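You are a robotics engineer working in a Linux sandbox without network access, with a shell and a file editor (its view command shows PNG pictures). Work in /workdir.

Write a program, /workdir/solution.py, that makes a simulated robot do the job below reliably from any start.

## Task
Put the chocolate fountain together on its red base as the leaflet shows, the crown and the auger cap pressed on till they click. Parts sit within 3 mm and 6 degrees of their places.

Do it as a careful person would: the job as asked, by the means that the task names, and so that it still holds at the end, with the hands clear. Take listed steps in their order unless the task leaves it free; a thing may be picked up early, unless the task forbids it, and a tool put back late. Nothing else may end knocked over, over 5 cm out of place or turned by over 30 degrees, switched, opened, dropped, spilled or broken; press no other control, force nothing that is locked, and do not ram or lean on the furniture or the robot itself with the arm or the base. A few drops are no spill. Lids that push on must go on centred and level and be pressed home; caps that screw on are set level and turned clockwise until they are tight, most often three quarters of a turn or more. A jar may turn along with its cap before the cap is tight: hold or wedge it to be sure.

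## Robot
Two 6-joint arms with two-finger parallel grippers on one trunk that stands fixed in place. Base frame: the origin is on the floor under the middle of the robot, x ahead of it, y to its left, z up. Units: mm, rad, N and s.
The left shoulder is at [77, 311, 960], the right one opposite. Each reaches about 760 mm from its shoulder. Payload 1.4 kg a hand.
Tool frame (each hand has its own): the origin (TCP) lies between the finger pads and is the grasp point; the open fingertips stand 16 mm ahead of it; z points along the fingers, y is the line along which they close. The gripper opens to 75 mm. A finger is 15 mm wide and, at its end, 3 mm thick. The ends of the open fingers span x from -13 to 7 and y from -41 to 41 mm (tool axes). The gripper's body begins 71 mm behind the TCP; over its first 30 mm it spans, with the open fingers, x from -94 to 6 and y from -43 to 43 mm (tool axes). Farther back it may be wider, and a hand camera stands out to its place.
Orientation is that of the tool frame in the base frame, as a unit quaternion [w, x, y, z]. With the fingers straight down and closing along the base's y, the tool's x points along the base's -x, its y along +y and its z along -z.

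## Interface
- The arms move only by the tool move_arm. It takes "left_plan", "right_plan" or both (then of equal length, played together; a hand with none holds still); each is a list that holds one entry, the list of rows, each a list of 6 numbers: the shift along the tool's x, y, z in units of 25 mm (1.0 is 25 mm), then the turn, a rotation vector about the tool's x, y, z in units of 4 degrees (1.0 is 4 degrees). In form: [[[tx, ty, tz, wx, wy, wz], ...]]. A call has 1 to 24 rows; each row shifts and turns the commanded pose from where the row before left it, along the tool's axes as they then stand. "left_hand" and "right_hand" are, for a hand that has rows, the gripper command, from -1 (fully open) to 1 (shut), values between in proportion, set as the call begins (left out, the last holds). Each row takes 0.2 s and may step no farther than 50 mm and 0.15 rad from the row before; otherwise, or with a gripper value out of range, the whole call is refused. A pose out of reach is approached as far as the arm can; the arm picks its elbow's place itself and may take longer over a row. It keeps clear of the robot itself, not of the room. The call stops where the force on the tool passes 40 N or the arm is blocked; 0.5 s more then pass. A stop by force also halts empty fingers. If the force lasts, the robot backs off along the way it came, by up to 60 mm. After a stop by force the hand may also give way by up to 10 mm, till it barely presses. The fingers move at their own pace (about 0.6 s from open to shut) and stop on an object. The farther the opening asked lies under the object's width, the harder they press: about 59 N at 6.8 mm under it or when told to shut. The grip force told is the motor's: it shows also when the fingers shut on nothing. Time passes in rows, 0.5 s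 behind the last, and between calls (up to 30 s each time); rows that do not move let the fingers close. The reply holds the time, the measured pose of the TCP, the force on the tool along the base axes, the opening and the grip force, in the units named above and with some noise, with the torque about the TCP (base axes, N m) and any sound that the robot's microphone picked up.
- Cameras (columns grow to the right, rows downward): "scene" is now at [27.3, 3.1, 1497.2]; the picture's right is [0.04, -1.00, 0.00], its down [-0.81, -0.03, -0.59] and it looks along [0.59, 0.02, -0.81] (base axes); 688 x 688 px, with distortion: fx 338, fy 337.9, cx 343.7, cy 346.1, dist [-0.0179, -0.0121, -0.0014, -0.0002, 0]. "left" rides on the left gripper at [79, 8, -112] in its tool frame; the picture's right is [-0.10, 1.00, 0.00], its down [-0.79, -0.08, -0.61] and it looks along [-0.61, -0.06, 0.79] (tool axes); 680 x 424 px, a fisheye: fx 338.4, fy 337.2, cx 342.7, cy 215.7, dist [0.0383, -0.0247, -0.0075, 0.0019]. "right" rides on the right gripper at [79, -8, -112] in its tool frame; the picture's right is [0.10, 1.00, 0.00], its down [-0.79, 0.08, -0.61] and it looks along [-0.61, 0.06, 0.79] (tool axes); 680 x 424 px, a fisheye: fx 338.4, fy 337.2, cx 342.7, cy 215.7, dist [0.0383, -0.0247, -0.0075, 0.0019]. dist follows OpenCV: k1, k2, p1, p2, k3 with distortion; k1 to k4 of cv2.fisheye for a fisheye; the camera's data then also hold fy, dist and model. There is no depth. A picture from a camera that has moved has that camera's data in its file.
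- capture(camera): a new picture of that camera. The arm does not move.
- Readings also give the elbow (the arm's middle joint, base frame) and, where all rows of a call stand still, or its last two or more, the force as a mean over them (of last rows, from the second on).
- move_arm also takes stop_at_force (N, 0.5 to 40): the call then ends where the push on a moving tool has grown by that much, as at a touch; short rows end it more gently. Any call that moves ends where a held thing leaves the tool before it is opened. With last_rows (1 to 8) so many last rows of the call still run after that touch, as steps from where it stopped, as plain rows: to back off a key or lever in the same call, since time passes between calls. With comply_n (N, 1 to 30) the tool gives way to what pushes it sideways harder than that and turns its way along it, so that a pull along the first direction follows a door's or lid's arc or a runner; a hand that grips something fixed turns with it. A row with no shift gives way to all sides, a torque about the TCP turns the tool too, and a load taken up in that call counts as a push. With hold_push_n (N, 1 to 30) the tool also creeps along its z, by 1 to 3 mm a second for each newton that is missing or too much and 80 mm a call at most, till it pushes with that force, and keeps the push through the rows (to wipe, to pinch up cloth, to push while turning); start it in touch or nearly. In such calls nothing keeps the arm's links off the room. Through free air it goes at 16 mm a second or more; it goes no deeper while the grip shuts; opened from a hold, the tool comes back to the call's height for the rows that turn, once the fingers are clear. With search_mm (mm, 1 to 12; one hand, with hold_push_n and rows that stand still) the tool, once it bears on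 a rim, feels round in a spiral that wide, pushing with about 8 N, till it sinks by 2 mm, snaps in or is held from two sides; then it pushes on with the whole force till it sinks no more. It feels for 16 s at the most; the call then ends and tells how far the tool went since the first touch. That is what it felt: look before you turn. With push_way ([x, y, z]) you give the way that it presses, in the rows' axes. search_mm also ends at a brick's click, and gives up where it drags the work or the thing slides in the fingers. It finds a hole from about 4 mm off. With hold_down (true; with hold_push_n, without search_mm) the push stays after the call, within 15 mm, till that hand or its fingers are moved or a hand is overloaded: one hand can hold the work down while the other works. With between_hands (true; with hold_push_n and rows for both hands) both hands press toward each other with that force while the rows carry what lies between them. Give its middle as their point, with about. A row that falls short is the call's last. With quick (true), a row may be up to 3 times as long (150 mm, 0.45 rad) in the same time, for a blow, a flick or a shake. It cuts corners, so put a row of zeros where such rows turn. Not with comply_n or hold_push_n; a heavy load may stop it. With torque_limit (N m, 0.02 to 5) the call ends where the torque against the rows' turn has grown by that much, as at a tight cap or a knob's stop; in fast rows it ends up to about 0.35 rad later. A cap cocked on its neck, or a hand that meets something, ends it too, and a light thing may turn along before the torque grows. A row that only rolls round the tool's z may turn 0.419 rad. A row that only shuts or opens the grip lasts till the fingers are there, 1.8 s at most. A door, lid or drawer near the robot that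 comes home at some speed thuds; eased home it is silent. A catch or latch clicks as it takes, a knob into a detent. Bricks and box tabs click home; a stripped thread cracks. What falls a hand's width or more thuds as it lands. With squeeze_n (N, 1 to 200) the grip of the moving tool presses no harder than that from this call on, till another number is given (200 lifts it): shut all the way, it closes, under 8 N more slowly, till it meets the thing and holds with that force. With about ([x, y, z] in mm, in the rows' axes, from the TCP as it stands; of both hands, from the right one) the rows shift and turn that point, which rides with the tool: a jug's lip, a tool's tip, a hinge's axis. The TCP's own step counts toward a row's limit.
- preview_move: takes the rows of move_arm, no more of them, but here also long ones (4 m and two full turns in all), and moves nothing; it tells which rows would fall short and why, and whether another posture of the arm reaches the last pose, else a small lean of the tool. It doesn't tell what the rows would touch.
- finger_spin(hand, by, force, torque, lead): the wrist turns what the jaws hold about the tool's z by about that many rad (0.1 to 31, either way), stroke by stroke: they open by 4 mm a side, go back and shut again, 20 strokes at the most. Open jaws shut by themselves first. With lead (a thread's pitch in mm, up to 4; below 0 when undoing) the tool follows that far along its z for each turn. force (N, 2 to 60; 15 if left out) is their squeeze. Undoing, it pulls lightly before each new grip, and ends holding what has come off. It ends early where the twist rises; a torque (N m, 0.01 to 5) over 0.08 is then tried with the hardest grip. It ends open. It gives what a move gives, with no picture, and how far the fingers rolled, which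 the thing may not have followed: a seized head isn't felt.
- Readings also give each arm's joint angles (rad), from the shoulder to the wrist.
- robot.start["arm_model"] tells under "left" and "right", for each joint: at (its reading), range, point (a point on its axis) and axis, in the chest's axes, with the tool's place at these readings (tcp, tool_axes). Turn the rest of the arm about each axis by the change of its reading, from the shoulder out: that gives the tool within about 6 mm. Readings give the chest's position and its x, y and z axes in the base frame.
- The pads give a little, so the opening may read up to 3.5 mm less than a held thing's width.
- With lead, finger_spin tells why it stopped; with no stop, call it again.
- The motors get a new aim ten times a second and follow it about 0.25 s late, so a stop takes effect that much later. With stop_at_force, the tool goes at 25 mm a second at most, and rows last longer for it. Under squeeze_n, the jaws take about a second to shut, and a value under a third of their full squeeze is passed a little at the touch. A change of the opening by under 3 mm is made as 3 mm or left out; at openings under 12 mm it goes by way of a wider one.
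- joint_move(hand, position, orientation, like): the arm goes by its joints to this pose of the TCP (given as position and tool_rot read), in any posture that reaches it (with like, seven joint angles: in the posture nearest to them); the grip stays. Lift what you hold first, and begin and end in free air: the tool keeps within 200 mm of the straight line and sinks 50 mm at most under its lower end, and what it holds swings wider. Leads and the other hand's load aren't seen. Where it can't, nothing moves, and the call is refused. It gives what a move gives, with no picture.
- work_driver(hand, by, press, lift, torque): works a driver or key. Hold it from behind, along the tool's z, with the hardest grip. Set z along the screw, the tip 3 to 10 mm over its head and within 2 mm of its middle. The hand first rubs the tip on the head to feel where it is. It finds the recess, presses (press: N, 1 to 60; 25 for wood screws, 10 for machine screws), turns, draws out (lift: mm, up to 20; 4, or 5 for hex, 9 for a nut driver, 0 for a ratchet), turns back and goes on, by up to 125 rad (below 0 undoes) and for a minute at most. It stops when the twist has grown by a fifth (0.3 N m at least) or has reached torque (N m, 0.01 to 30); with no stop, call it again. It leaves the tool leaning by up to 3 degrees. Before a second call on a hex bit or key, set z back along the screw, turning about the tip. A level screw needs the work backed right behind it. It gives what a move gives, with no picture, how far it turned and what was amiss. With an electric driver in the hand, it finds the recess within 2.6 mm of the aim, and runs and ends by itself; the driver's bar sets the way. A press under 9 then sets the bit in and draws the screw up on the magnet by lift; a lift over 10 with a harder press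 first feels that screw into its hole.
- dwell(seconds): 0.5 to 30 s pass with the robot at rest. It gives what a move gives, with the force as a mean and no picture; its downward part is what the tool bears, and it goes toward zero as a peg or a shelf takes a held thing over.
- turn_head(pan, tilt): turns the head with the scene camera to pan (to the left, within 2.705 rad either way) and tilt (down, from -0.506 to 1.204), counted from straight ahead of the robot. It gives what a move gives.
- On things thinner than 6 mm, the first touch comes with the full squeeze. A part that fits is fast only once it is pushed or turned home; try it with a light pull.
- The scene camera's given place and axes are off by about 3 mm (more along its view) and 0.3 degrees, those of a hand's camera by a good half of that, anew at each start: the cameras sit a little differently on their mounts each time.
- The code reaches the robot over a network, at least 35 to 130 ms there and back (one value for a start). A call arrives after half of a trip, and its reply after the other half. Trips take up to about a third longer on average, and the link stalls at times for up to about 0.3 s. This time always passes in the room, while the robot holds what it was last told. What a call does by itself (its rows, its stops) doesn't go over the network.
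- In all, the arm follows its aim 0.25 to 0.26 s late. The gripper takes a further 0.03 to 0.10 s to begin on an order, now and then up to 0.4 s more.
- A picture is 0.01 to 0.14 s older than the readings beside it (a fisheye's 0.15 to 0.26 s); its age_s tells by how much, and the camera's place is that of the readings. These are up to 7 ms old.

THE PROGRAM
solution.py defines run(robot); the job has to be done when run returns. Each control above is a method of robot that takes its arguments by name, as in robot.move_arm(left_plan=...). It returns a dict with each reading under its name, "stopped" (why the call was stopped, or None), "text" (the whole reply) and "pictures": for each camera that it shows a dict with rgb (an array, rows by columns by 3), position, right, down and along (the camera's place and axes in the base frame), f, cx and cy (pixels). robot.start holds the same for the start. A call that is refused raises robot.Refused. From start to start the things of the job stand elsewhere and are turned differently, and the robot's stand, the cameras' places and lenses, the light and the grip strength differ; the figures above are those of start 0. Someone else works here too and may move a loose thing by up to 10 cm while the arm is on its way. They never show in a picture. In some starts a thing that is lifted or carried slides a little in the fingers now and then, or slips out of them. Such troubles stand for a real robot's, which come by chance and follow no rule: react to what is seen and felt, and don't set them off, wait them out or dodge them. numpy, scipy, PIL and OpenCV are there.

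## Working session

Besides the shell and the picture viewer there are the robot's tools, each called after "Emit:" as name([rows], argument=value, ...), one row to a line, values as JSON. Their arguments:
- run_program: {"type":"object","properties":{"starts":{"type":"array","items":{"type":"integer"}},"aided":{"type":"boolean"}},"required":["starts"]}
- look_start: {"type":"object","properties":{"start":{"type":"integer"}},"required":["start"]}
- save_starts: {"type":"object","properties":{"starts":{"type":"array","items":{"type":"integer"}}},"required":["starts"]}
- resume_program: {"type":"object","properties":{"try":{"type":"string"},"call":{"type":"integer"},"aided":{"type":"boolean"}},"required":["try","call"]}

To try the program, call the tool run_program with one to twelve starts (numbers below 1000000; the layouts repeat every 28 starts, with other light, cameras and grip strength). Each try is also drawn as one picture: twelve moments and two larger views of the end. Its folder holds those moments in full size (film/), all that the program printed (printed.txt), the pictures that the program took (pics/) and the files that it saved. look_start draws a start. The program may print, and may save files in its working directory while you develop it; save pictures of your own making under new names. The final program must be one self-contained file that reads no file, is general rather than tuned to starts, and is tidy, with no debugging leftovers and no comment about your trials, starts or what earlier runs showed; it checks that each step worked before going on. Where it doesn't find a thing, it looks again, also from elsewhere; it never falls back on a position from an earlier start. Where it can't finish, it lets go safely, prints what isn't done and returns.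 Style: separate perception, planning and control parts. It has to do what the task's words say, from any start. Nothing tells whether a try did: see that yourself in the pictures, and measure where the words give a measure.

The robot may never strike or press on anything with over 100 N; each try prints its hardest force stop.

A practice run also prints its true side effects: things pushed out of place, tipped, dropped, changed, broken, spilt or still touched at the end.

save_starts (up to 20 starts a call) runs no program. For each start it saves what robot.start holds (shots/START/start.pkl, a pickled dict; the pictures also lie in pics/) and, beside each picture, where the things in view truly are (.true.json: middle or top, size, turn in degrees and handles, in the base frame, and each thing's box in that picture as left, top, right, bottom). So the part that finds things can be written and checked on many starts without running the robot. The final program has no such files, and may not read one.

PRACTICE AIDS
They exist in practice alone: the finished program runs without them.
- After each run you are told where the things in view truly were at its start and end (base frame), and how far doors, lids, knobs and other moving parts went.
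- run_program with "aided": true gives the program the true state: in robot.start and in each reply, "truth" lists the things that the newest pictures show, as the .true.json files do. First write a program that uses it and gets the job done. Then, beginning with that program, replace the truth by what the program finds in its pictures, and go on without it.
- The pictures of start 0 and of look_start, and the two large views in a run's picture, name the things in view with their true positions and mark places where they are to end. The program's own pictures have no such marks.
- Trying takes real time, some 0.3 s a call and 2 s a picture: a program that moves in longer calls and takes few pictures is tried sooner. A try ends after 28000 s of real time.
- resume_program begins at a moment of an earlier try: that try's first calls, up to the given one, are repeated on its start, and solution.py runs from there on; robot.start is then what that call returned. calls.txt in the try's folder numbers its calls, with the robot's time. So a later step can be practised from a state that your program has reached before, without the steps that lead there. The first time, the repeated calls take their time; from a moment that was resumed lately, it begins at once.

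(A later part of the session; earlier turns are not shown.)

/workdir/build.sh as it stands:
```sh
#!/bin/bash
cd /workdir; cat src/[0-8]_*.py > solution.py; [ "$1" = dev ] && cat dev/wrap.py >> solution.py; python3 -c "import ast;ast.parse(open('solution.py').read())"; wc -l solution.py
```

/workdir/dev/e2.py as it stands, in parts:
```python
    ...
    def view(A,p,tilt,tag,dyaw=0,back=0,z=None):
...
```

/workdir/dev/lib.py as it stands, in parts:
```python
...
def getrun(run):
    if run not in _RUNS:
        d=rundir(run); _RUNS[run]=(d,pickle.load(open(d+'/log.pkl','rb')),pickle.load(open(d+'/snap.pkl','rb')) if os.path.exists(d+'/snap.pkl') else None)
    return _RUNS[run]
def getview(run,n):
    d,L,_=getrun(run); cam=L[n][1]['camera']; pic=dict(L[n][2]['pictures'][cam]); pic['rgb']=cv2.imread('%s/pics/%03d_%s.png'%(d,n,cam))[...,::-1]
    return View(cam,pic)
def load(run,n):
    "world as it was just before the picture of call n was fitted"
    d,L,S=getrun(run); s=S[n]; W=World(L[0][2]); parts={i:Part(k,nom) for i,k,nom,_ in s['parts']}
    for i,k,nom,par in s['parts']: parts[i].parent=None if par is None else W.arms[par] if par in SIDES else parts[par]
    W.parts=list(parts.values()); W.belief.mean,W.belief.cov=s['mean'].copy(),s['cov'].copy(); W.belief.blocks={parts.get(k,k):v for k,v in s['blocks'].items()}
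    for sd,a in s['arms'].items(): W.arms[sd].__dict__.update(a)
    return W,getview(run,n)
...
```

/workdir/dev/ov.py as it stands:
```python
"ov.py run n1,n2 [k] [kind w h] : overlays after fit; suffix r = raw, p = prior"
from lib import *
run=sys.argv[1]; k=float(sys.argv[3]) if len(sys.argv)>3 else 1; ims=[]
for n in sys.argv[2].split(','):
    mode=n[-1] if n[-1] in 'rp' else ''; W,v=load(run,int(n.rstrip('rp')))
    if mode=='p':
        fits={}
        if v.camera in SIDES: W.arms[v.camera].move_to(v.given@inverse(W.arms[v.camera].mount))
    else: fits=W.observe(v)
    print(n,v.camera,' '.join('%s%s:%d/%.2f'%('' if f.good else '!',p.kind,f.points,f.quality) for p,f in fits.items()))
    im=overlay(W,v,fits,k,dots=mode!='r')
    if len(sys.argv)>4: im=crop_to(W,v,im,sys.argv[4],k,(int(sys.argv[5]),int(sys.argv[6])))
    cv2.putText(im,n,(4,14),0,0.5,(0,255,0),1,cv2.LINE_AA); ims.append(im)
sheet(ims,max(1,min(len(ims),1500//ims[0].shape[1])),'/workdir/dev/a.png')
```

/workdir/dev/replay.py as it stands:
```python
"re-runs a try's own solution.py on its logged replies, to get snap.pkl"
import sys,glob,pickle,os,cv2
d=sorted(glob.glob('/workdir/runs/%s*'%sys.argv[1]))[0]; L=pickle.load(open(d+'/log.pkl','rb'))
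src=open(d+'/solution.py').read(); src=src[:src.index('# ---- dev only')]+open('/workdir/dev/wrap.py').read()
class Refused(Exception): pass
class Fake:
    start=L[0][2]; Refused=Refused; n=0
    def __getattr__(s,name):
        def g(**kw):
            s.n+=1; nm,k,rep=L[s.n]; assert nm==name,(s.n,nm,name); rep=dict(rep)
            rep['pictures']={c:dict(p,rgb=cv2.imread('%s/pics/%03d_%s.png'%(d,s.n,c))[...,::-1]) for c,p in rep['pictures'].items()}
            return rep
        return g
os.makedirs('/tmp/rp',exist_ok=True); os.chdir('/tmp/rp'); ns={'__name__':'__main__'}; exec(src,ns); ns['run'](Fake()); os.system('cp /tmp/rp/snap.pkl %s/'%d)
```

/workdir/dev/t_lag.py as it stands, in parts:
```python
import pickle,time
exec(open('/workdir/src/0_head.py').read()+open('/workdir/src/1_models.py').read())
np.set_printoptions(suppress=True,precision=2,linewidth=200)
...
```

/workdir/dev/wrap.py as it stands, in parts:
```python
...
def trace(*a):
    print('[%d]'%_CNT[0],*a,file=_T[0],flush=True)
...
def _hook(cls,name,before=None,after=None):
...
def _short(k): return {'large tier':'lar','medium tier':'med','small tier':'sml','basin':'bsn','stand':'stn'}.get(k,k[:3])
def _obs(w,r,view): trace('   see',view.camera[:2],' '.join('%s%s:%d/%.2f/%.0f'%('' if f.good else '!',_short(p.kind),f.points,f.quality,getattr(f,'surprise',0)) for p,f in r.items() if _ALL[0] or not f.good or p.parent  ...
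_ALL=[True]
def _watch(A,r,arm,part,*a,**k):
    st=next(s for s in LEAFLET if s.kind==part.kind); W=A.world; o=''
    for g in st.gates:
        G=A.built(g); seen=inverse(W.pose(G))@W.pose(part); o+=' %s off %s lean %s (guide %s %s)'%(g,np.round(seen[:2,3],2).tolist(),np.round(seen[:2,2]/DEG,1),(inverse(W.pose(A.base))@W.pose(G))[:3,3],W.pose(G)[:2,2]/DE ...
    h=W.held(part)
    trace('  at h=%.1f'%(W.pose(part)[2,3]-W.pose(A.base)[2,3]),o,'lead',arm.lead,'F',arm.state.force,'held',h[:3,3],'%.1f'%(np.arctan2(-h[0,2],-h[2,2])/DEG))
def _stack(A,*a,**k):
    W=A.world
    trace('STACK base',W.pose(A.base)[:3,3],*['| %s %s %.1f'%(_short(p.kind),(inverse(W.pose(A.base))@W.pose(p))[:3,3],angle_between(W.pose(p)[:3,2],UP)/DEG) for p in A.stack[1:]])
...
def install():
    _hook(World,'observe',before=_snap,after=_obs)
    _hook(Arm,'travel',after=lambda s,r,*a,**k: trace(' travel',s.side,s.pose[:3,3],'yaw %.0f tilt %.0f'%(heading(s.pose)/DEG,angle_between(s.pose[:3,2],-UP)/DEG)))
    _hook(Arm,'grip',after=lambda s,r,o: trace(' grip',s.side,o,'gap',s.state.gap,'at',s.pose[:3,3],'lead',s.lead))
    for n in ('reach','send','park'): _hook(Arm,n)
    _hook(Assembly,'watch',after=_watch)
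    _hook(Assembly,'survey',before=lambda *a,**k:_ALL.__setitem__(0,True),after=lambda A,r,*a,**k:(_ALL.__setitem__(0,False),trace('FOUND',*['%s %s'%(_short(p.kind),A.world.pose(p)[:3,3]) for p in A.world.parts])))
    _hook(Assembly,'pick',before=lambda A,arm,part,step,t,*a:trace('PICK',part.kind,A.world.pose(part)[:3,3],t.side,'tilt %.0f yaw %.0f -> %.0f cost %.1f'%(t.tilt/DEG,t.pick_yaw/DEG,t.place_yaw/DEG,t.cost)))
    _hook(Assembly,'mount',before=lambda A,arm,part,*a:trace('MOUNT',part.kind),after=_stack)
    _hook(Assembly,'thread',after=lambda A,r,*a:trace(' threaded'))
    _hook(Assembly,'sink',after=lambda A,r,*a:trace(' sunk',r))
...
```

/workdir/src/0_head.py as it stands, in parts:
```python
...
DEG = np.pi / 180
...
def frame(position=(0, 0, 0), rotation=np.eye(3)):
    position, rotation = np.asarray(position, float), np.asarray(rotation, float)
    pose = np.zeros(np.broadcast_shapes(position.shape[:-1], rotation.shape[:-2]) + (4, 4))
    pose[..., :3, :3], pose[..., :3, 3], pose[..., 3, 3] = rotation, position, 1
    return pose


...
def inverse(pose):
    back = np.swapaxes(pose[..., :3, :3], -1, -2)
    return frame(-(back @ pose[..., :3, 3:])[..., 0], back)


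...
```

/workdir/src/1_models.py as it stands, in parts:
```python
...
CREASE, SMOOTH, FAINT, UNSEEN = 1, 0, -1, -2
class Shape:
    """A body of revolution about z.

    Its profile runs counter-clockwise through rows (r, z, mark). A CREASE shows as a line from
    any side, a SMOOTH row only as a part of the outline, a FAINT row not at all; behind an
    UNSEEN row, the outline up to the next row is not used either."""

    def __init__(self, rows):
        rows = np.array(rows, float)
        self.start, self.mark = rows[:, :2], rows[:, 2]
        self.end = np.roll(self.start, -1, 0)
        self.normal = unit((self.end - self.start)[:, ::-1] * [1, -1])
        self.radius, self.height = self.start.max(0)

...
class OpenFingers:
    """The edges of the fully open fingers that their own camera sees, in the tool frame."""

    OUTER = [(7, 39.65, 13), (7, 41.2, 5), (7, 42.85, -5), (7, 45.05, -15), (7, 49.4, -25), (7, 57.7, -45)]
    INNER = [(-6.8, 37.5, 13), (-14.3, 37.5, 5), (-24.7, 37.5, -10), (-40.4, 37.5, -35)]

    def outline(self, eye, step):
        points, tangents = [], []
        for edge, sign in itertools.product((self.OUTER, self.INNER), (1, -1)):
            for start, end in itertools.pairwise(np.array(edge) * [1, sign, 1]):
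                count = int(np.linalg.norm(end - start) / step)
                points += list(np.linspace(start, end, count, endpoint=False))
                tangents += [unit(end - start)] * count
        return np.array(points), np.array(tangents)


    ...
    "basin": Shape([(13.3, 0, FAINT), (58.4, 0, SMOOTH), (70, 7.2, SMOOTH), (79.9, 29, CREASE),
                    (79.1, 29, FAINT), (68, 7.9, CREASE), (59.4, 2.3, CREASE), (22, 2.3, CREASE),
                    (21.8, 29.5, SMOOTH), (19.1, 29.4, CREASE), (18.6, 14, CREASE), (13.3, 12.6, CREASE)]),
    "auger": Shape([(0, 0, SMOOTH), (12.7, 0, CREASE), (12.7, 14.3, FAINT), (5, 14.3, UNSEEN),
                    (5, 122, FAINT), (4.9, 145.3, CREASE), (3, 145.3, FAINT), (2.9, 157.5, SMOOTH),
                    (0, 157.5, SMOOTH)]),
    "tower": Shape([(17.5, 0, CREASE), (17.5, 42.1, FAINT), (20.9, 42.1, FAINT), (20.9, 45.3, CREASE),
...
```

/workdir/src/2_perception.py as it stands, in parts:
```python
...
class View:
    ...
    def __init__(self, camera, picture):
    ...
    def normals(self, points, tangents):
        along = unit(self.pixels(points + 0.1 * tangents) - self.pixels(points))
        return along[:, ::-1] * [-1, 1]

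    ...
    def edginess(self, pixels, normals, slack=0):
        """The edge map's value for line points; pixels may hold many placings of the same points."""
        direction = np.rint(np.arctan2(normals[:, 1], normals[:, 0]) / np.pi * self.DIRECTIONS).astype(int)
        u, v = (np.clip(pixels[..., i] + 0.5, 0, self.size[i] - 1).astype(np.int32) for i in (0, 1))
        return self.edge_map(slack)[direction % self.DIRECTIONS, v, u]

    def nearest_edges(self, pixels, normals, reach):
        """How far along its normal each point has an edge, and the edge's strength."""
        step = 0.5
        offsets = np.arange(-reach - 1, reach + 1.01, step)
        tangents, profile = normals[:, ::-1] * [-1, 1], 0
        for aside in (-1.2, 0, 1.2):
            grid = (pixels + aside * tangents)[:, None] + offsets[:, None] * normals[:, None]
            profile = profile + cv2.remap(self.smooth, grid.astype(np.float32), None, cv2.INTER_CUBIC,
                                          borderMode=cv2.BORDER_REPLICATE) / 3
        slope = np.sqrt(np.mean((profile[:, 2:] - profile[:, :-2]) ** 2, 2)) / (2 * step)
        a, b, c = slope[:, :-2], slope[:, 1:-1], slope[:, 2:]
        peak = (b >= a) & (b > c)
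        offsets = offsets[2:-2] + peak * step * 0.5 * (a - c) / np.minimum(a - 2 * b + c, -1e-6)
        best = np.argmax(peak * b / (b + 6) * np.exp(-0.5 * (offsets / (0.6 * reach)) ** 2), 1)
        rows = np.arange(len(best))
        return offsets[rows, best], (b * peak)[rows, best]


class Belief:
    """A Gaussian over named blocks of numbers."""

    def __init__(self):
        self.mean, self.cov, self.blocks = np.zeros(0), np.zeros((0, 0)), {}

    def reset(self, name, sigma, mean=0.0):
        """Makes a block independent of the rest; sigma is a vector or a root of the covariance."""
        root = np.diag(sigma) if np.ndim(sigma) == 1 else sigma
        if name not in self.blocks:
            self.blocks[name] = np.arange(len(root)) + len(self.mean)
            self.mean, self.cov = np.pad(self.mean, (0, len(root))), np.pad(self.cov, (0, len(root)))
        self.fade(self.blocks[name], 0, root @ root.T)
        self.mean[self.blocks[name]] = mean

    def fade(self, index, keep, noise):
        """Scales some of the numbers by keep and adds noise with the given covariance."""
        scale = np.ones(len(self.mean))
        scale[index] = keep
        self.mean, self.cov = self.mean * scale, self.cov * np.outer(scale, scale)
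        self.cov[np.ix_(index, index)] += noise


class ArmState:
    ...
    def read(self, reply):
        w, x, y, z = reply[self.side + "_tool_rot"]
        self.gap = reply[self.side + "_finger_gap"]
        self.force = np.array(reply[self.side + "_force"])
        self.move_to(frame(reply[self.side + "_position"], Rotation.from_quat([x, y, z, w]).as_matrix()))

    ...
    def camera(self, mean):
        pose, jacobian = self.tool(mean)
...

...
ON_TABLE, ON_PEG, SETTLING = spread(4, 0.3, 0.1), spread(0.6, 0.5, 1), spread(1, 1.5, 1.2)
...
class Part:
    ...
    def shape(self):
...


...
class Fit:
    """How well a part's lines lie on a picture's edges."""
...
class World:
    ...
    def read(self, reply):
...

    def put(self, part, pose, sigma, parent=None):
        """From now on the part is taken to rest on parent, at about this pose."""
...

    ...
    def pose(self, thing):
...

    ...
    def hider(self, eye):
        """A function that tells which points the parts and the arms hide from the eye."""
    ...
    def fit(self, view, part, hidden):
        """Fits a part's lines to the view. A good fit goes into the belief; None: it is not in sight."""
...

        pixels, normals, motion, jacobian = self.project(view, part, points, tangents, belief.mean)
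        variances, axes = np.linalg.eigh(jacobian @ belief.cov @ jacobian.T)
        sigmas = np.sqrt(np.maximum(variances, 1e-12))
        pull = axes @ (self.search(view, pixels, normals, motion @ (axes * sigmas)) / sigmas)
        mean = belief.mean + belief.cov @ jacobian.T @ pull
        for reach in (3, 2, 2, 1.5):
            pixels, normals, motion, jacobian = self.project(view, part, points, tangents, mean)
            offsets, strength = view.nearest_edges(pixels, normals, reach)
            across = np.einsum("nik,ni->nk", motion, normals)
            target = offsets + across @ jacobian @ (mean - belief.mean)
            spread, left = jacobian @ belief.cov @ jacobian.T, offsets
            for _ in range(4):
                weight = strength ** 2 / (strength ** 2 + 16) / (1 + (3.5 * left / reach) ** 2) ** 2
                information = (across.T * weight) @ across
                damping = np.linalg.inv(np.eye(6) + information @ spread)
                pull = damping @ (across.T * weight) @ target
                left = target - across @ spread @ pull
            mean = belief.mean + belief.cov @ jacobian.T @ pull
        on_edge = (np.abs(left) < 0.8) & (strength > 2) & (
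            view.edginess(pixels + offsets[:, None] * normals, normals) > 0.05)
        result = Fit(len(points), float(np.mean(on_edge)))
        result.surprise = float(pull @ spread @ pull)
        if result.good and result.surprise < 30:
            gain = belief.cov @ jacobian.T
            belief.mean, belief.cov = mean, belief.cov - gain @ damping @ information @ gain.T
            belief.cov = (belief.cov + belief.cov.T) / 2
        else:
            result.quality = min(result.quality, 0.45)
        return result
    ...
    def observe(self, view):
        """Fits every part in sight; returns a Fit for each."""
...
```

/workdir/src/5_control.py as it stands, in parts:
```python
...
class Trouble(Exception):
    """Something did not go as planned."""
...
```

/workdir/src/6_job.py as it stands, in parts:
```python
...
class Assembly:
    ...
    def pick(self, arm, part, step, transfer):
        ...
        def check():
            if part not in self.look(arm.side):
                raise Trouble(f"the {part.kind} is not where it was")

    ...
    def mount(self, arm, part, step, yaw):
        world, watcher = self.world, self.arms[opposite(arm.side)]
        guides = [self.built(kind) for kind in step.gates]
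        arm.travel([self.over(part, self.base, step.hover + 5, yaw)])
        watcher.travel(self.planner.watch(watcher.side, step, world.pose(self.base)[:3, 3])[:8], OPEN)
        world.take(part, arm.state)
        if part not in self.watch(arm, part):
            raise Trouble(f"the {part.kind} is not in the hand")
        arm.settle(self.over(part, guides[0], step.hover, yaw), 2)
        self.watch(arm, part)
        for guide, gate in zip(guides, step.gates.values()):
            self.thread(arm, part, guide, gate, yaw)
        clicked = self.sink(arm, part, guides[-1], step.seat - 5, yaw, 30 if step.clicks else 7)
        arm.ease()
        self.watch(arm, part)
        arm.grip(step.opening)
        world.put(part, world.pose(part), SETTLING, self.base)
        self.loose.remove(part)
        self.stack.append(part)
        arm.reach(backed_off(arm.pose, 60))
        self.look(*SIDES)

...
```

View /workdir/dev/a.png

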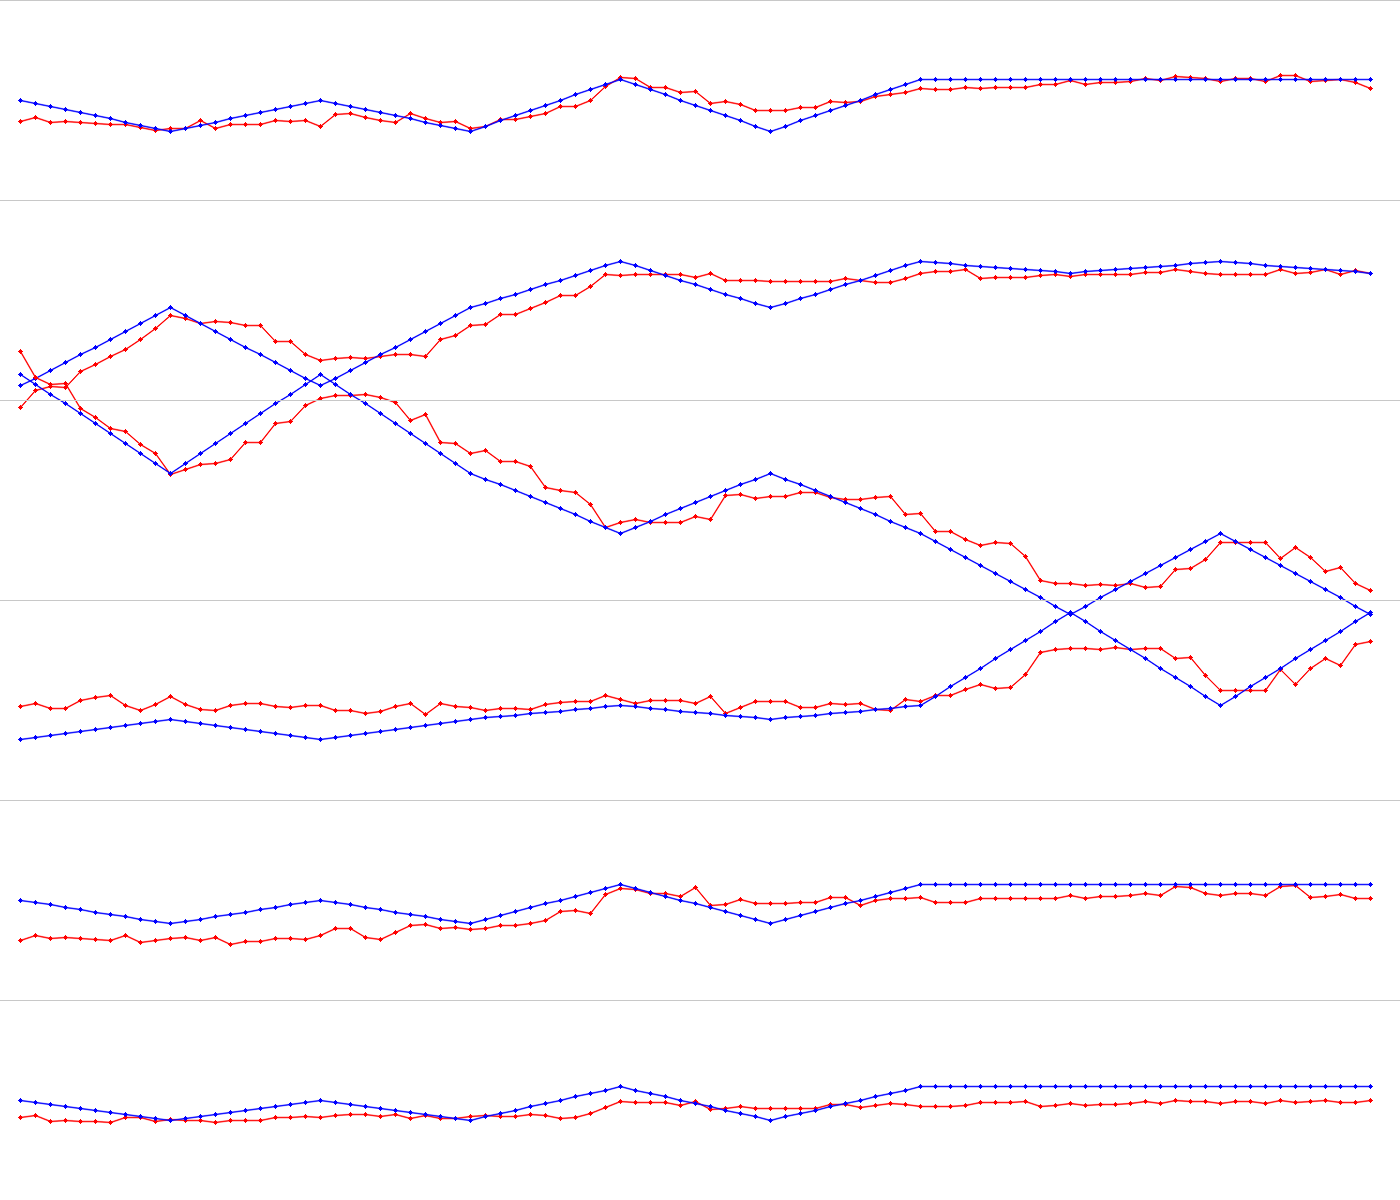

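```bash
cd /workdir; ls runs/008_start0/pics | grep png | tr '\n' ' '; cat runs/008_start0/pics/005_scene.json | cut -c1-400; grep -c capture runs/008_start0/calls.txt
```

```text
000_left.png 000_right.png 000_scene.png 005_scene.png 009_left.png 013_left.png 016_left.png 022_right.png 026_right.png 029_right.png 035_left.png 043_left.png 050_left.png 062_left.png 068_left.png 069_right.png 076_left.png 077_right.png 079_left.png 080_right.png 083_left.png 084_right.png 086_left.png 087_right.png 089_left.png 090_right.png 092_left.png 093_right.png 096_left.png 097_right.png 099_left.png 100_right.png 102_left.png 103_right.png 107_left.png 108_right.png 114_left.png {"position": [27.3, 3.1, 1497.2], "right": [0.0421, -0.9991, 0.0], "down": [-0.8058, -0.0339, -0.5913], "along": [0.5907, 0.0249, -0.8065], "f": 338.0, "cx": 343.7, "cy": 346.1, "fy": 337.9, "dist": [-0.0179, -0.0121, -0.0014, -0.0002, 0], "model": "radial", "age_s": 0.041}
34
```

```bash
cd /workdir/dev; python3 - <<'E'
s=open('lib.py').read()
s=s.replace("pic['rgb']=cv2.imread('%s/pics/%03d_%s.png'%(d,n,cam))[...,::-1]","pic['rgb']=cv2.imread(picfile(d,L,n))[...,::-1]")
s=s.replace("def getview(","""def picfile(d,L,n):
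    F=sorted((f for f in glob.glob(d+'/pics/*.png') if int(os.path.basename(f).split('_')[0])>0),key=lambda f:int(os.path.basename(f).split('_')[0]))
    return F[sum(1 for e in L[:n] if e[0]=='capture')]
def getview(""")
open('lib.py','w').write(s)
s=open('replay.py').read()
s=s.replace("cv2.imread('%s/pics/%03d_%s.png'%(d,s.n,c))","cv2.imread(picfile(d,L,s.n))").replace("class Refused","from lib import picfile\nclass Refused")
open('replay.py','w').write(s)
E
export OMP_NUM_THREADS=1 OPENBLAS_NUM_THREADS=1; python3 replay.py 008; python3 ov.py 008 99p,99r,58,59 1.1
```

```text
Traceback (most recent call last):
  File "<string>", line 1535, in run
  File "<string>", line 1467, in run
  File "<string>", line 1460, in run
  File "<string>", line 1497, in g
  File "<string>", line 1365, in pick
  File "<string>", line 1361, in check
Trouble: the auger is not where it was

wall 14 cpu 14
99p left 
99r left tower:66/0.97 !auger:48/0.21 basin:42/0.86 medium tier:33/0.79
58 left !basin:759/0.45 base:209/0.73 tower:177/0.63 small tier:112/0.81 crown:64/0.64 cap:40/1.00 medium tier:17/0.94
59 right basin:227/0.52 tower:174/0.76 base:153/0.80 large tier:147/0.74 medium tier:83/0.87 spacer:74/0.91 stand:72/0.97 cap:38/1.00 auger:29/0.93
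```

View /workdir/dev/a.png

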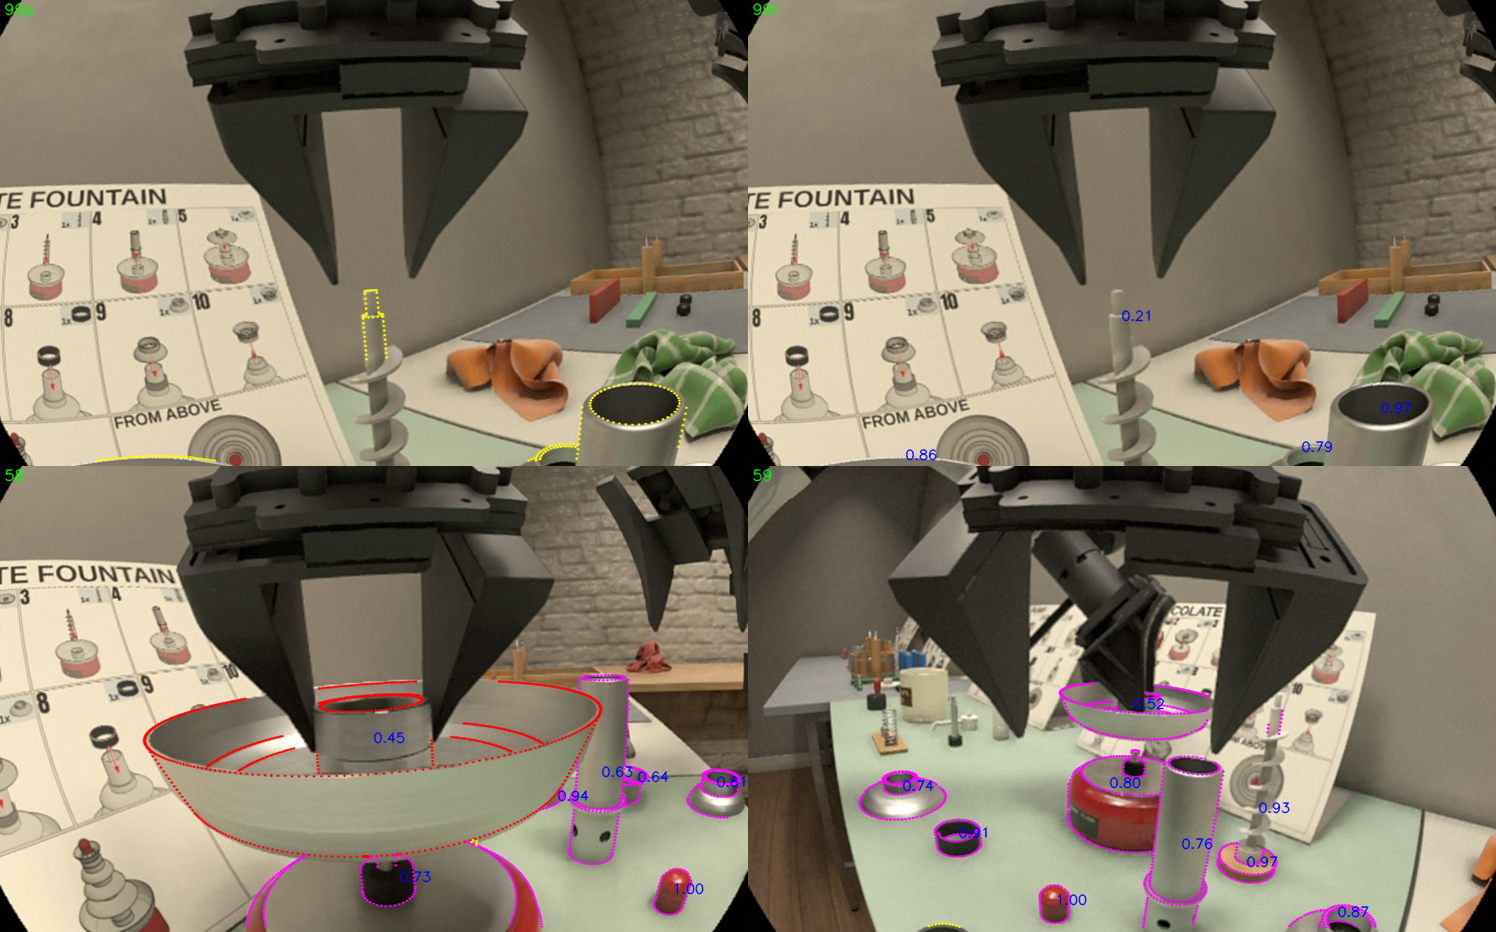

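```bash
cd /workdir/dev; export OMP_NUM_THREADS=1 OPENBLAS_NUM_THREADS=1; cat t_rows.py; python3 ov.py 008 99r,59r,25r,53r,94r 4 auger 300 800
```

```text
from lib import *
import collections
stat=collections.defaultdict(list)
def collect(W,v,fits):
    hidden=W.hider(W.pose(v)[:3,3])
    for p,f in fits.items():
        if f.quality<0.3: continue
        P,T=W.lines(v,p,hidden)
        if len(P)<14: continue
        m=W.belief.mean.copy(); m[W.belief.blocks['misfit']]=0
        uv,n,mo,_=W.project(v,p,P,T,m); o,st=v.nearest_edges(uv,n,2.); ed=v.edginess(uv+o[:,None]*n,n)
        r=np.hypot(P[:,0],P[:,1]); rz=np.c_[r,P[:,2]]; sh=p.shape
        eye=(inverse(W.pose(p))@W.pose(v))[:3,3]; px=np.linalg.norm(eye)/338
        if px>1.2: continue
        ac=np.einsum('nik,ni->nk',mo,n); dr=(ac[:,:2]*P[:,:2]).sum(1)/r; dz=ac[:,2]
        for j in range(len(P)):
            if abs(T[j,2])<1e-6 and abs(T[j,:2]@P[j,:2])<1e-3:
                i=np.linalg.norm(sh.start-rz[j],axis=1).argmin()
                fr=[nn[0]*((eye[:2]@P[j,:2])/r[j]-r[j])+nn[1]*(eye[2]-P[j,2])>0 for nn in (sh.normal[i-1],sh.normal[i])]
                key=(p.kind,i,'crease' if all(fr) else 'rim')
            else:
                d=sh.end-sh.start; t=np.clip(((rz[j]-sh.start)*d).sum(1)/(d*d).sum(1),0,1)
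                key=(p.kind,np.linalg.norm(sh.start+t[:,None]*d-rz[j],axis=1).argmin(),'side')
            stat[key].append((abs(o[j])<.8 and st[j]>2 and ed[j]>.05,o[j],st[j],dr[j],dz[j]))
if __name__=='__main__':
  for run in ('006_start0','006_start13','005_start0'):
    n=int(run.split('start')[1]); L=pickle.load(open(f'/workdir/runs/{run}/log.pkl','rb'))
    W=World(L[0]); tp=truth_parts(json.load(open(f'/workdir/shots/{n}/pics/000_scene.true.json'))['things'])
    for k,p in tp: W.put(Part(k,None),frame(p),[1,1,.3,.002,.002,0])
    for i,d in enumerate(L[1:],1):
        if d['kind']!='cap': W.read(d); continue
        v=View(d['cam'],d['pictures'][d['cam']]); fits=W.observe(v)
        if i>12: collect(W,v,fits)
  for key in sorted(stat):
    a=np.array(stat[key],float)
    if len(a)<60: continue
    m=a[:,2]>2; A=a[m,3:]; x=np.zeros(2)
    for it in range(8):
        w=1/(1+((a[m,1]-A@x)/.6)**2)**2; x=np.linalg.solve((A.T*w)@A+np.eye(2)*(0.003*len(A)+1e-3),(A.T*w)@a[m,1])
    print(key[0],key[1],key[2],SHAPES[key[0]].start[key[1]],len(a),'hit %.2f'%a[:,0].mean(),'str %.0f'%np.median(a[:,2]),x)
99r left tower:66/0.97 !auger:48/0.21 basin:42/0.86 medium tier:33/0.79
59r right basin:227/0.52 tower:174/0.76 base:153/0.80 large tier:147/0.74 medium tier:83/0.87 spacer:74/0.91 stand:72/0.97 cap:38/1.00 auger:29/0.93
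25r right basin:226/0.72 tower:162/0.81 base:111/0.75 spacer:90/1.00 medium tier:79/0.97 stand:72/0.93 spacer:68/0.91 !auger:49/0.45 cap:34/1.00 large tier:26/1.00
53r left !basin:742/0.45 base:175/0.72 tower:123/0.68 medium tier:88/0.64 crown:51/0.55 auger:26/0.69
94r right basin:262/0.55 tower:173/0.82 large tier:141/0.79 medium tier:86/0.85 spacer:74/0.88 stand:72/0.96 base:53/0.83 cap:38/1.00 auger:29/0.90
```

View /workdir/dev/a.png

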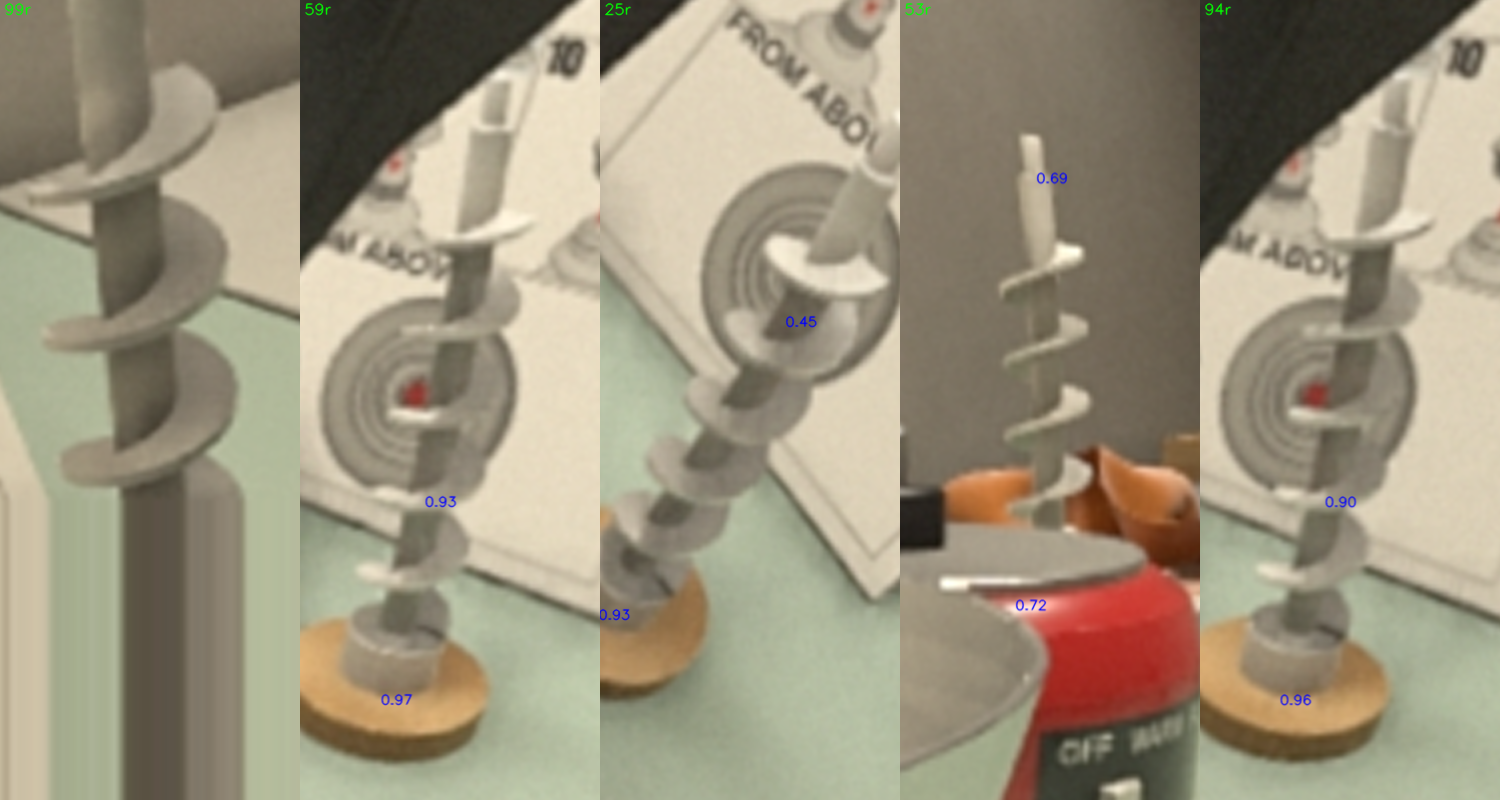

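```bash
cd /workdir; python3 - <<'E'
p='src/2_perception.py'; s=open(p).read()
a=s.index("    def nearest_edges"); b=s.index("class Belief")
s=s[:a]+'''    def nearest_edges(self, pixels, normals, reach):
        """How far along its normal each line point has an edge, its strength, and whether it runs along the line."""
        joined = (np.linalg.norm(np.diff(pixels, axis=0), axis=1) < 5) & (np.sum(normals[1:] * normals[:-1], 1) > 0.85)
        index = np.arange(len(pixels))
        before, after = index - np.r_[False, joined], index + np.r_[joined, False]

        def along_lines(values):
            for _ in range(2):
                values = (values[before] + values + values[after]) / 3
            return values

        step = 0.5
        offsets = np.arange(-reach - 1, reach + 1.01, step)
        tangents, profile = normals[:, ::-1] * [-1, 1], 0
        for aside in (-0.8, 0.8):
            grid = (pixels + aside * tangents)[:, None] + offsets[:, None] * normals[:, None]
            profile = profile + cv2.remap(self.smooth, grid.astype(np.float32), None, cv2.INTER_CUBIC,
                                          borderMode=cv2.BORDER_REPLICATE) / 2
        slope = np.sqrt(np.mean(along_lines(profile[:, 2:] - profile[:, :-2]) ** 2, 2)) / (2 * step)
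        a, b, c = slope[:, :-2], slope[:, 1:-1], slope[:, 2:]
        peak = (b >= a) & (b > c)
        offsets = offsets[2:-2] + peak * step * 0.5 * (a - c) / np.minimum(a - 2 * b + c, -1e-6)
        best = np.argmax(peak * b / (b + 4) * np.exp(-0.5 * (offsets / (0.6 * reach)) ** 2), 1)
        offsets, strength = offsets[index, best], (b * peak)[index, best]
        parallel = along_lines(self.edginess(pixels + offsets[:, None] * normals, normals)) > 0.05
        return offsets, strength, parallel


'''+s[b:]
s=s.replace("offsets, strength = view.nearest_edges","offsets, strength, parallel = view.nearest_edges")
s=s.replace("""        on_edge = (np.abs(left) < 0.8) & (strength > 2) & (
            view.edginess(pixels + offsets[:, None] * normals, normals) > 0.05)
        result = Fit(len(points), float(np.mean(on_edge)))""","""        on_edge = (np.abs(left) < 0.9) & (strength > 1.2) & parallel
        result = Fit(len(points), float(np.mean(on_edge)) / part.shape.showing)""")
s=s.replace("weight = strength ** 2 / (strength ** 2 + 16)","weight = strength ** 2 / (strength ** 2 + 9)")
open(p,'w').write(s)
p='src/1_models.py'; s=open(p).read()
s=s.replace("""    def __init__(self, rows):
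        rows = np.array(rows, float)""","""    def __init__(self, rows, showing=1.0):
        rows, self.showing = np.array(rows, float), showing""")
s=s.replace("UNSEEN row, the outline up to the next row is not used either.\"\"\"","UNSEEN row, the outline up to the next row is not used either. Showing is the share of the\n    lines that is not covered by features which the profile leaves out.\"\"\"")
s=s.replace('''own camera sees, in the tool frame."""

''','''own camera sees, in the tool frame."""

    showing = 1.0
''')
s=s.replace("(5, 14.3, UNSEEN)","(5, 14.3, FAINT)").replace("(0, 157.5, SMOOTH)]),","(0, 157.5, SMOOTH)], showing=0.75),")
s=s.replace("(68, 7.9, CREASE), (59.4, 2.3, CREASE)","(68, 7.9, SMOOTH), (59.4, 2.3, SMOOTH)")
open(p,'w').write(s)
E
cat > dev/t_q.py <<'E'
"t_q.py runs [stride]: quality of true and displaced parts"
from lib import *
import collections
G=collections.defaultdict(list);B=collections.defaultdict(list); rng=np.random.default_rng(0)
for run in sys.argv[1].split(','):
    d,L,S=getrun(run)
    for n in sorted(S)[3::int(sys.argv[2]) if len(sys.argv)>2 else 1]:
        if L[n][0]!='capture': continue
        W,v=load(run,n); fits=W.observe(v); hidden=W.hider(W.pose(v)[:3,3])
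        for p,f in fits.items():
            px=np.linalg.norm(W.pose(p)[:3,3]-W.pose(v)[:3,3])
            key=(p.kind,'near' if px<230 else 'far'); G[key].append((f.quality,f.good))
            m,c,nom=W.belief.mean.copy(),W.belief.cov.copy(),p.nominal
            a=rng.uniform(0,7); W.put(p,frame(rng.uniform(25,60)*np.array([np.cos(a),np.sin(a),0]))@W.pose(p),ON_TABLE,p.parent)
            f=W.fit(v,p,W.hider(W.pose(v)[:3,3]))
            if f: B[key].append((f.quality,f.good))
            W.belief.mean,W.belief.cov,p.nominal=m,c,nom
for k in sorted(G):
    g=np.array(G[k]);b=np.array(B[k] or [(0,0)])
    print('%-12s %-5s n=%3d'%(*k,len(g)),np.percentile(g[:,0],[0,10,50]),'good %.2f'%g[:,1].mean(),' displaced',np.percentile(b[:,0],[50,90,100]),'good %.2f'%b[:,1].mean())
E
cd dev; export OMP_NUM_THREADS=1 OPENBLAS_NUM_THREADS=1; python3 t_q.py 008; python3 ov.py 008 99,58,69,37 1.1
```

```text
auger        far   n= 20 [0.57 0.76 1.01] good 1.00  displaced [0.38 0.8  0.95] good 0.37
base         far   n= 20 [0.28 0.58 0.82] good 0.90  displaced [0.23 0.43 0.55] good 0.05
base         near  n= 10 [0.45 0.59 0.71] good 0.90  displaced [0.15 0.43 0.45] good 0.00
basin        far   n= 13 [0.45 0.55 0.64] good 0.92  displaced [0.23 0.28 0.32] good 0.00
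basin        near  n= 16 [0.58 0.6  0.63] good 1.00  displaced [0.16 0.21 0.26] good 0.00
cap          far   n= 27 [0.2  0.81 1.  ] good 0.93  displaced [0.21 0.33 0.44] good 0.00
crown        far   n= 18 [0.28 0.55 0.71] good 0.89  displaced [0.24 0.42 0.45] good 0.00
large tier   far   n= 14 [0.8  0.82 0.86] good 1.00  displaced [0.21 0.28 0.31] good 0.00
large tier   near  n=  1 [1. 1. 1.] good 1.00  displaced [0.19 0.19 0.19] good 0.00
medium tier  far   n= 22 [0.45 0.64 0.88] good 0.91  displaced [0.21 0.39 0.45] good 0.00
small tier   far   n= 14 [0.58 0.75 0.86] good 1.00  displaced [0.28 0.36 0.42] good 0.00
spacer       far   n= 18 [0.88 0.89 0.92] good 1.00  displaced [0.13 0.22 0.24] good 0.00
stand        far   n= 15 [0.95 0.97 1.  ] good 1.00  displaced [0.19 0.44 0.45] good 0.00
tower        far   n= 30 [0.27 0.63 0.78] good 0.93  displaced [0.31 0.45 0.54] good 0.07
tower        near  n=  1 [1. 1. 1.] good 1.00  displaced [0.29 0.29 0.29] good 0.00
99 left auger:100/0.95 tower:66/1.00 basin:40/1.00 medium tier:33/0.91
58 left basin:608/0.60 base:209/0.79 tower:177/0.72 small tier:112/0.93 crown:64/0.72 cap:40/1.00 medium tier:17/0.94
69 right tower:175/0.86 !basin:162/0.45 large tier:144/0.83 base:102/0.68 auger:93/1.00 medium tier:83/0.88 spacer:74/0.92 stand:72/1.00 cap:38/1.00
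37 left basin:610/0.70 tower:123/0.64 base:115/0.61 !medium tier:89/0.45 crown:48/0.69 auger:28/0.67 cap:16/0.62
```

```bash
cd /workdir; python3 - <<'E'
p='src/6_job.py'; s=open(p).read()
s=s.replace('''                raise Trouble(f"the {part.kind} is not where it was")''','''                trace("NOT SEEN")''').replace('''            raise Trouble(f"the {part.kind} is not in the hand")''','''            trace("NOT IN HAND")''')
open(p,'w').write(s)
p='dev/wrap.py'; s=open(p).read()
s=s.replace("if _ALL[0] or not f.good or p.parent is not None))","if _ALL[0] or p.kind in _FOCUS))").replace("_ALL=[True]","_ALL=[True]; _FOCUS=set()")
s=s.replace("def _stack(","def _focus(part,step,pick):\n    _FOCUS.clear(); _FOCUS.update([part.kind]+([] if pick else list(step.gates)))\ndef _stack(")
s=s.replace("lambda A,arm,part,step,t,*a:trace('PICK'","lambda A,arm,part,step,t,*a:_focus(part,step,1) or trace('PICK'").replace("lambda A,arm,part,*a:trace('MOUNT'","lambda A,arm,part,step,*a:_focus(part,step,0) or trace('MOUNT'")
s=s.replace("def _obs(w,r,view): trace('   see',view.camera[:2],","_SEEN=[]\ndef _obs(w,r,view): (lambda *a:_SEEN.append(' '.join(a)) if _INW[0] else trace('   see',*a))(view.camera[:2],")
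s=s.replace("_ALL=[True];","_INW=[0]; _ALL=[True];").replace("_hook(Assembly,'watch',after=_watch)","_hook(Assembly,'watch',before=lambda *a,**k:(_SEEN.clear(),_INW.__setitem__(0,1)),after=_watch)")
s=s.replace("""o+=' %s off %s lean %s (guide %s %s)'%(g,np.round(seen[:2,3],2).tolist(),np.round(seen[:2,2]/DEG,1),(inverse(W.pose(A.base))@W.pose(G))[:3,3],W.pose(G)[:2,2]/DEG)""","""o+='off %s ln %s '%(_v(seen[:2,3]),_v(seen[:2,2]/DEG))+('(g %s %s) '%(_v((inverse(W.pose(A.base))@W.pose(G))[:2,3]),_v(W.pose(G)[:2,2]/DEG)) if g in('auger','tower') else '')""")
s=s.replace("""    trace('  at h=%.1f'%(W.pose(part)[2,3]-W.pose(A.base)[2,3]),o,'lead',arm.lead,'F',arm.state.force,'held',h[:3,3],'%.1f'%(np.arctan2(-h[0,2],-h[2,2])/DEG))""","""    _INW[0]=0
    trace('h=%.1f'%(W.pose(part)[2,3]-W.pose(A.base)[2,3]),o+'lead',_v(arm.lead),'F',_v(arm.state.force,0),'held',_v(np.r_[h[:3,3],np.arctan2(-h[0,2],-h[2,2])/DEG]),'|',' | '.join(_SEEN))
def _v(x,n=1): return ','.join('%.*f'%(n,v) for v in x)""")
s=s.replace("'%s%s:%d/%.2f/%.0f'%('' if f.good else '!',_short(p.kind),f.points,f.quality,getattr(f,'surprise',0))","'%s%s:%.0f%s'%('' if f.good else '!',_short(p.kind),100*f.quality,'/s%.0f'%f.surprise if getattr(f,'surprise',0)>8 else '')")
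open(p,'w').write(s)
E
./build.sh dev
```

```text
1552 solution.py
```

Emit:
run_program(starts=[0])

```text
start 0: the program ran to its end; ended at 127 s after 186 calls; force stops 0; side effects: fountain basin is still touched; picture: runs/009_start0/film.png
truly, at the start (base frame, mm): fountain base middle [582.0, 61.0, 772.0], turned -101.0 degrees; fountain basin middle [559.0, 255.0, 745.0], turned -88.0 degrees; fountain auger middle [600.0, -78.0, 819.0], turned -84.0 degrees; fountain tower middle [480.0, -79.0, 797.0], turned 113.0 degrees; large tier middle [377.0, 243.0, 743.0], turned 34.0 degrees; tier spacer middle [404.0, 116.0, 738.0], turned -105.0 degrees; medium tier middle [545.0, -193.0, 743.0], turned -179.0 degrees; tier spacer middle [338.0, -17.0, 738.0], turned 156.0 degrees; small tier middle [335.0, -162.0, 743.0], turned -55.0 degrees; fountain crown middle [442.0, -188.0, 742.0], turned 10.0 degrees; auger cap middle [428.0, -13.0, 742.0], turned -23.0 degrees; pump spring middle [400.0, 433.0, 768.0], turned -90.0 degrees; valve ball middle [400.0, 493.0, 749.0], turned -90.0 degrees; small parts board middle [400.0, 463.0, 742.0], turned -90.0 degrees; green tea towel middle [477.0, -408.0, 747.0], its own corners [[456.0, -319.0, 731.0], [415.0, -375.0, 731.0], [550.0, -487.0, 731.0], [575.0, -361.0, 732.0]], 27% lying open; pump plunger middle [510.0, 413.0, 774.0], turned -90.0 degrees
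truly, at the end (base frame, mm): fountain base middle [582.0, 61.0, 772.0], turned -101.0 degrees; fountain basin middle [582.0, 63.0, 814.0], turned -118.0 degrees; fountain auger middle [600.0, -78.0, 819.0], turned -84.0 degrees; fountain tower middle [480.0, -79.0, 797.0], turned 113.0 degrees; large tier middle [377.0, 243.0, 743.0], turned 34.0 degrees; tier spacer middle [404.0, 116.0, 738.0], turned -105.0 degrees; medium tier middle [545.0, -193.0, 743.0], turned -179.0 degrees; tier spacer middle [338.0, -17.0, 738.0], turned 156.0 degrees; small tier middle [335.0, -162.0, 743.0], turned -55.0 degrees; fountain crown middle [442.0, -188.0, 742.0], turned 10.0 degrees; auger cap middle [428.0, -13.0, 742.0], turned -23.0 degrees; peg stand middle [600.0, -78.0, 741.0], turned -84.0 degrees; leaflet middle [782.0, 91.0, 863.0], turned -92.0 degrees; pump barrel middle [600.0, 412.0, 794.0], turned -90.0 degrees; pump plunger middle [510.0, 413.0, 774.0], turned -90.0 degrees; green tea towel middle [477.0, -408.0, 747.0], its own corners [[456.0, -319.0, 731.0], [415.0, -375.0, 731.0], [550.0, -487.0, 731.0], [575.0, -361.0, 732.0]], 27% lying open
~~~~~~~^^^^^^^^^^^^^^^^^^^^^^^^^^^^^
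  File "solution.py", line 1506, in g
    try: r=f(self,*a,**k)
           ~^^^^^^^^^^^^^
  File "solution.py", line 1428, in thread
    raise Trouble(f"the {part.kind} does not go on to the {guide.kind}")
<run_path>.Trouble: the basin does not go on to the base

wall 219 cpu 23
```

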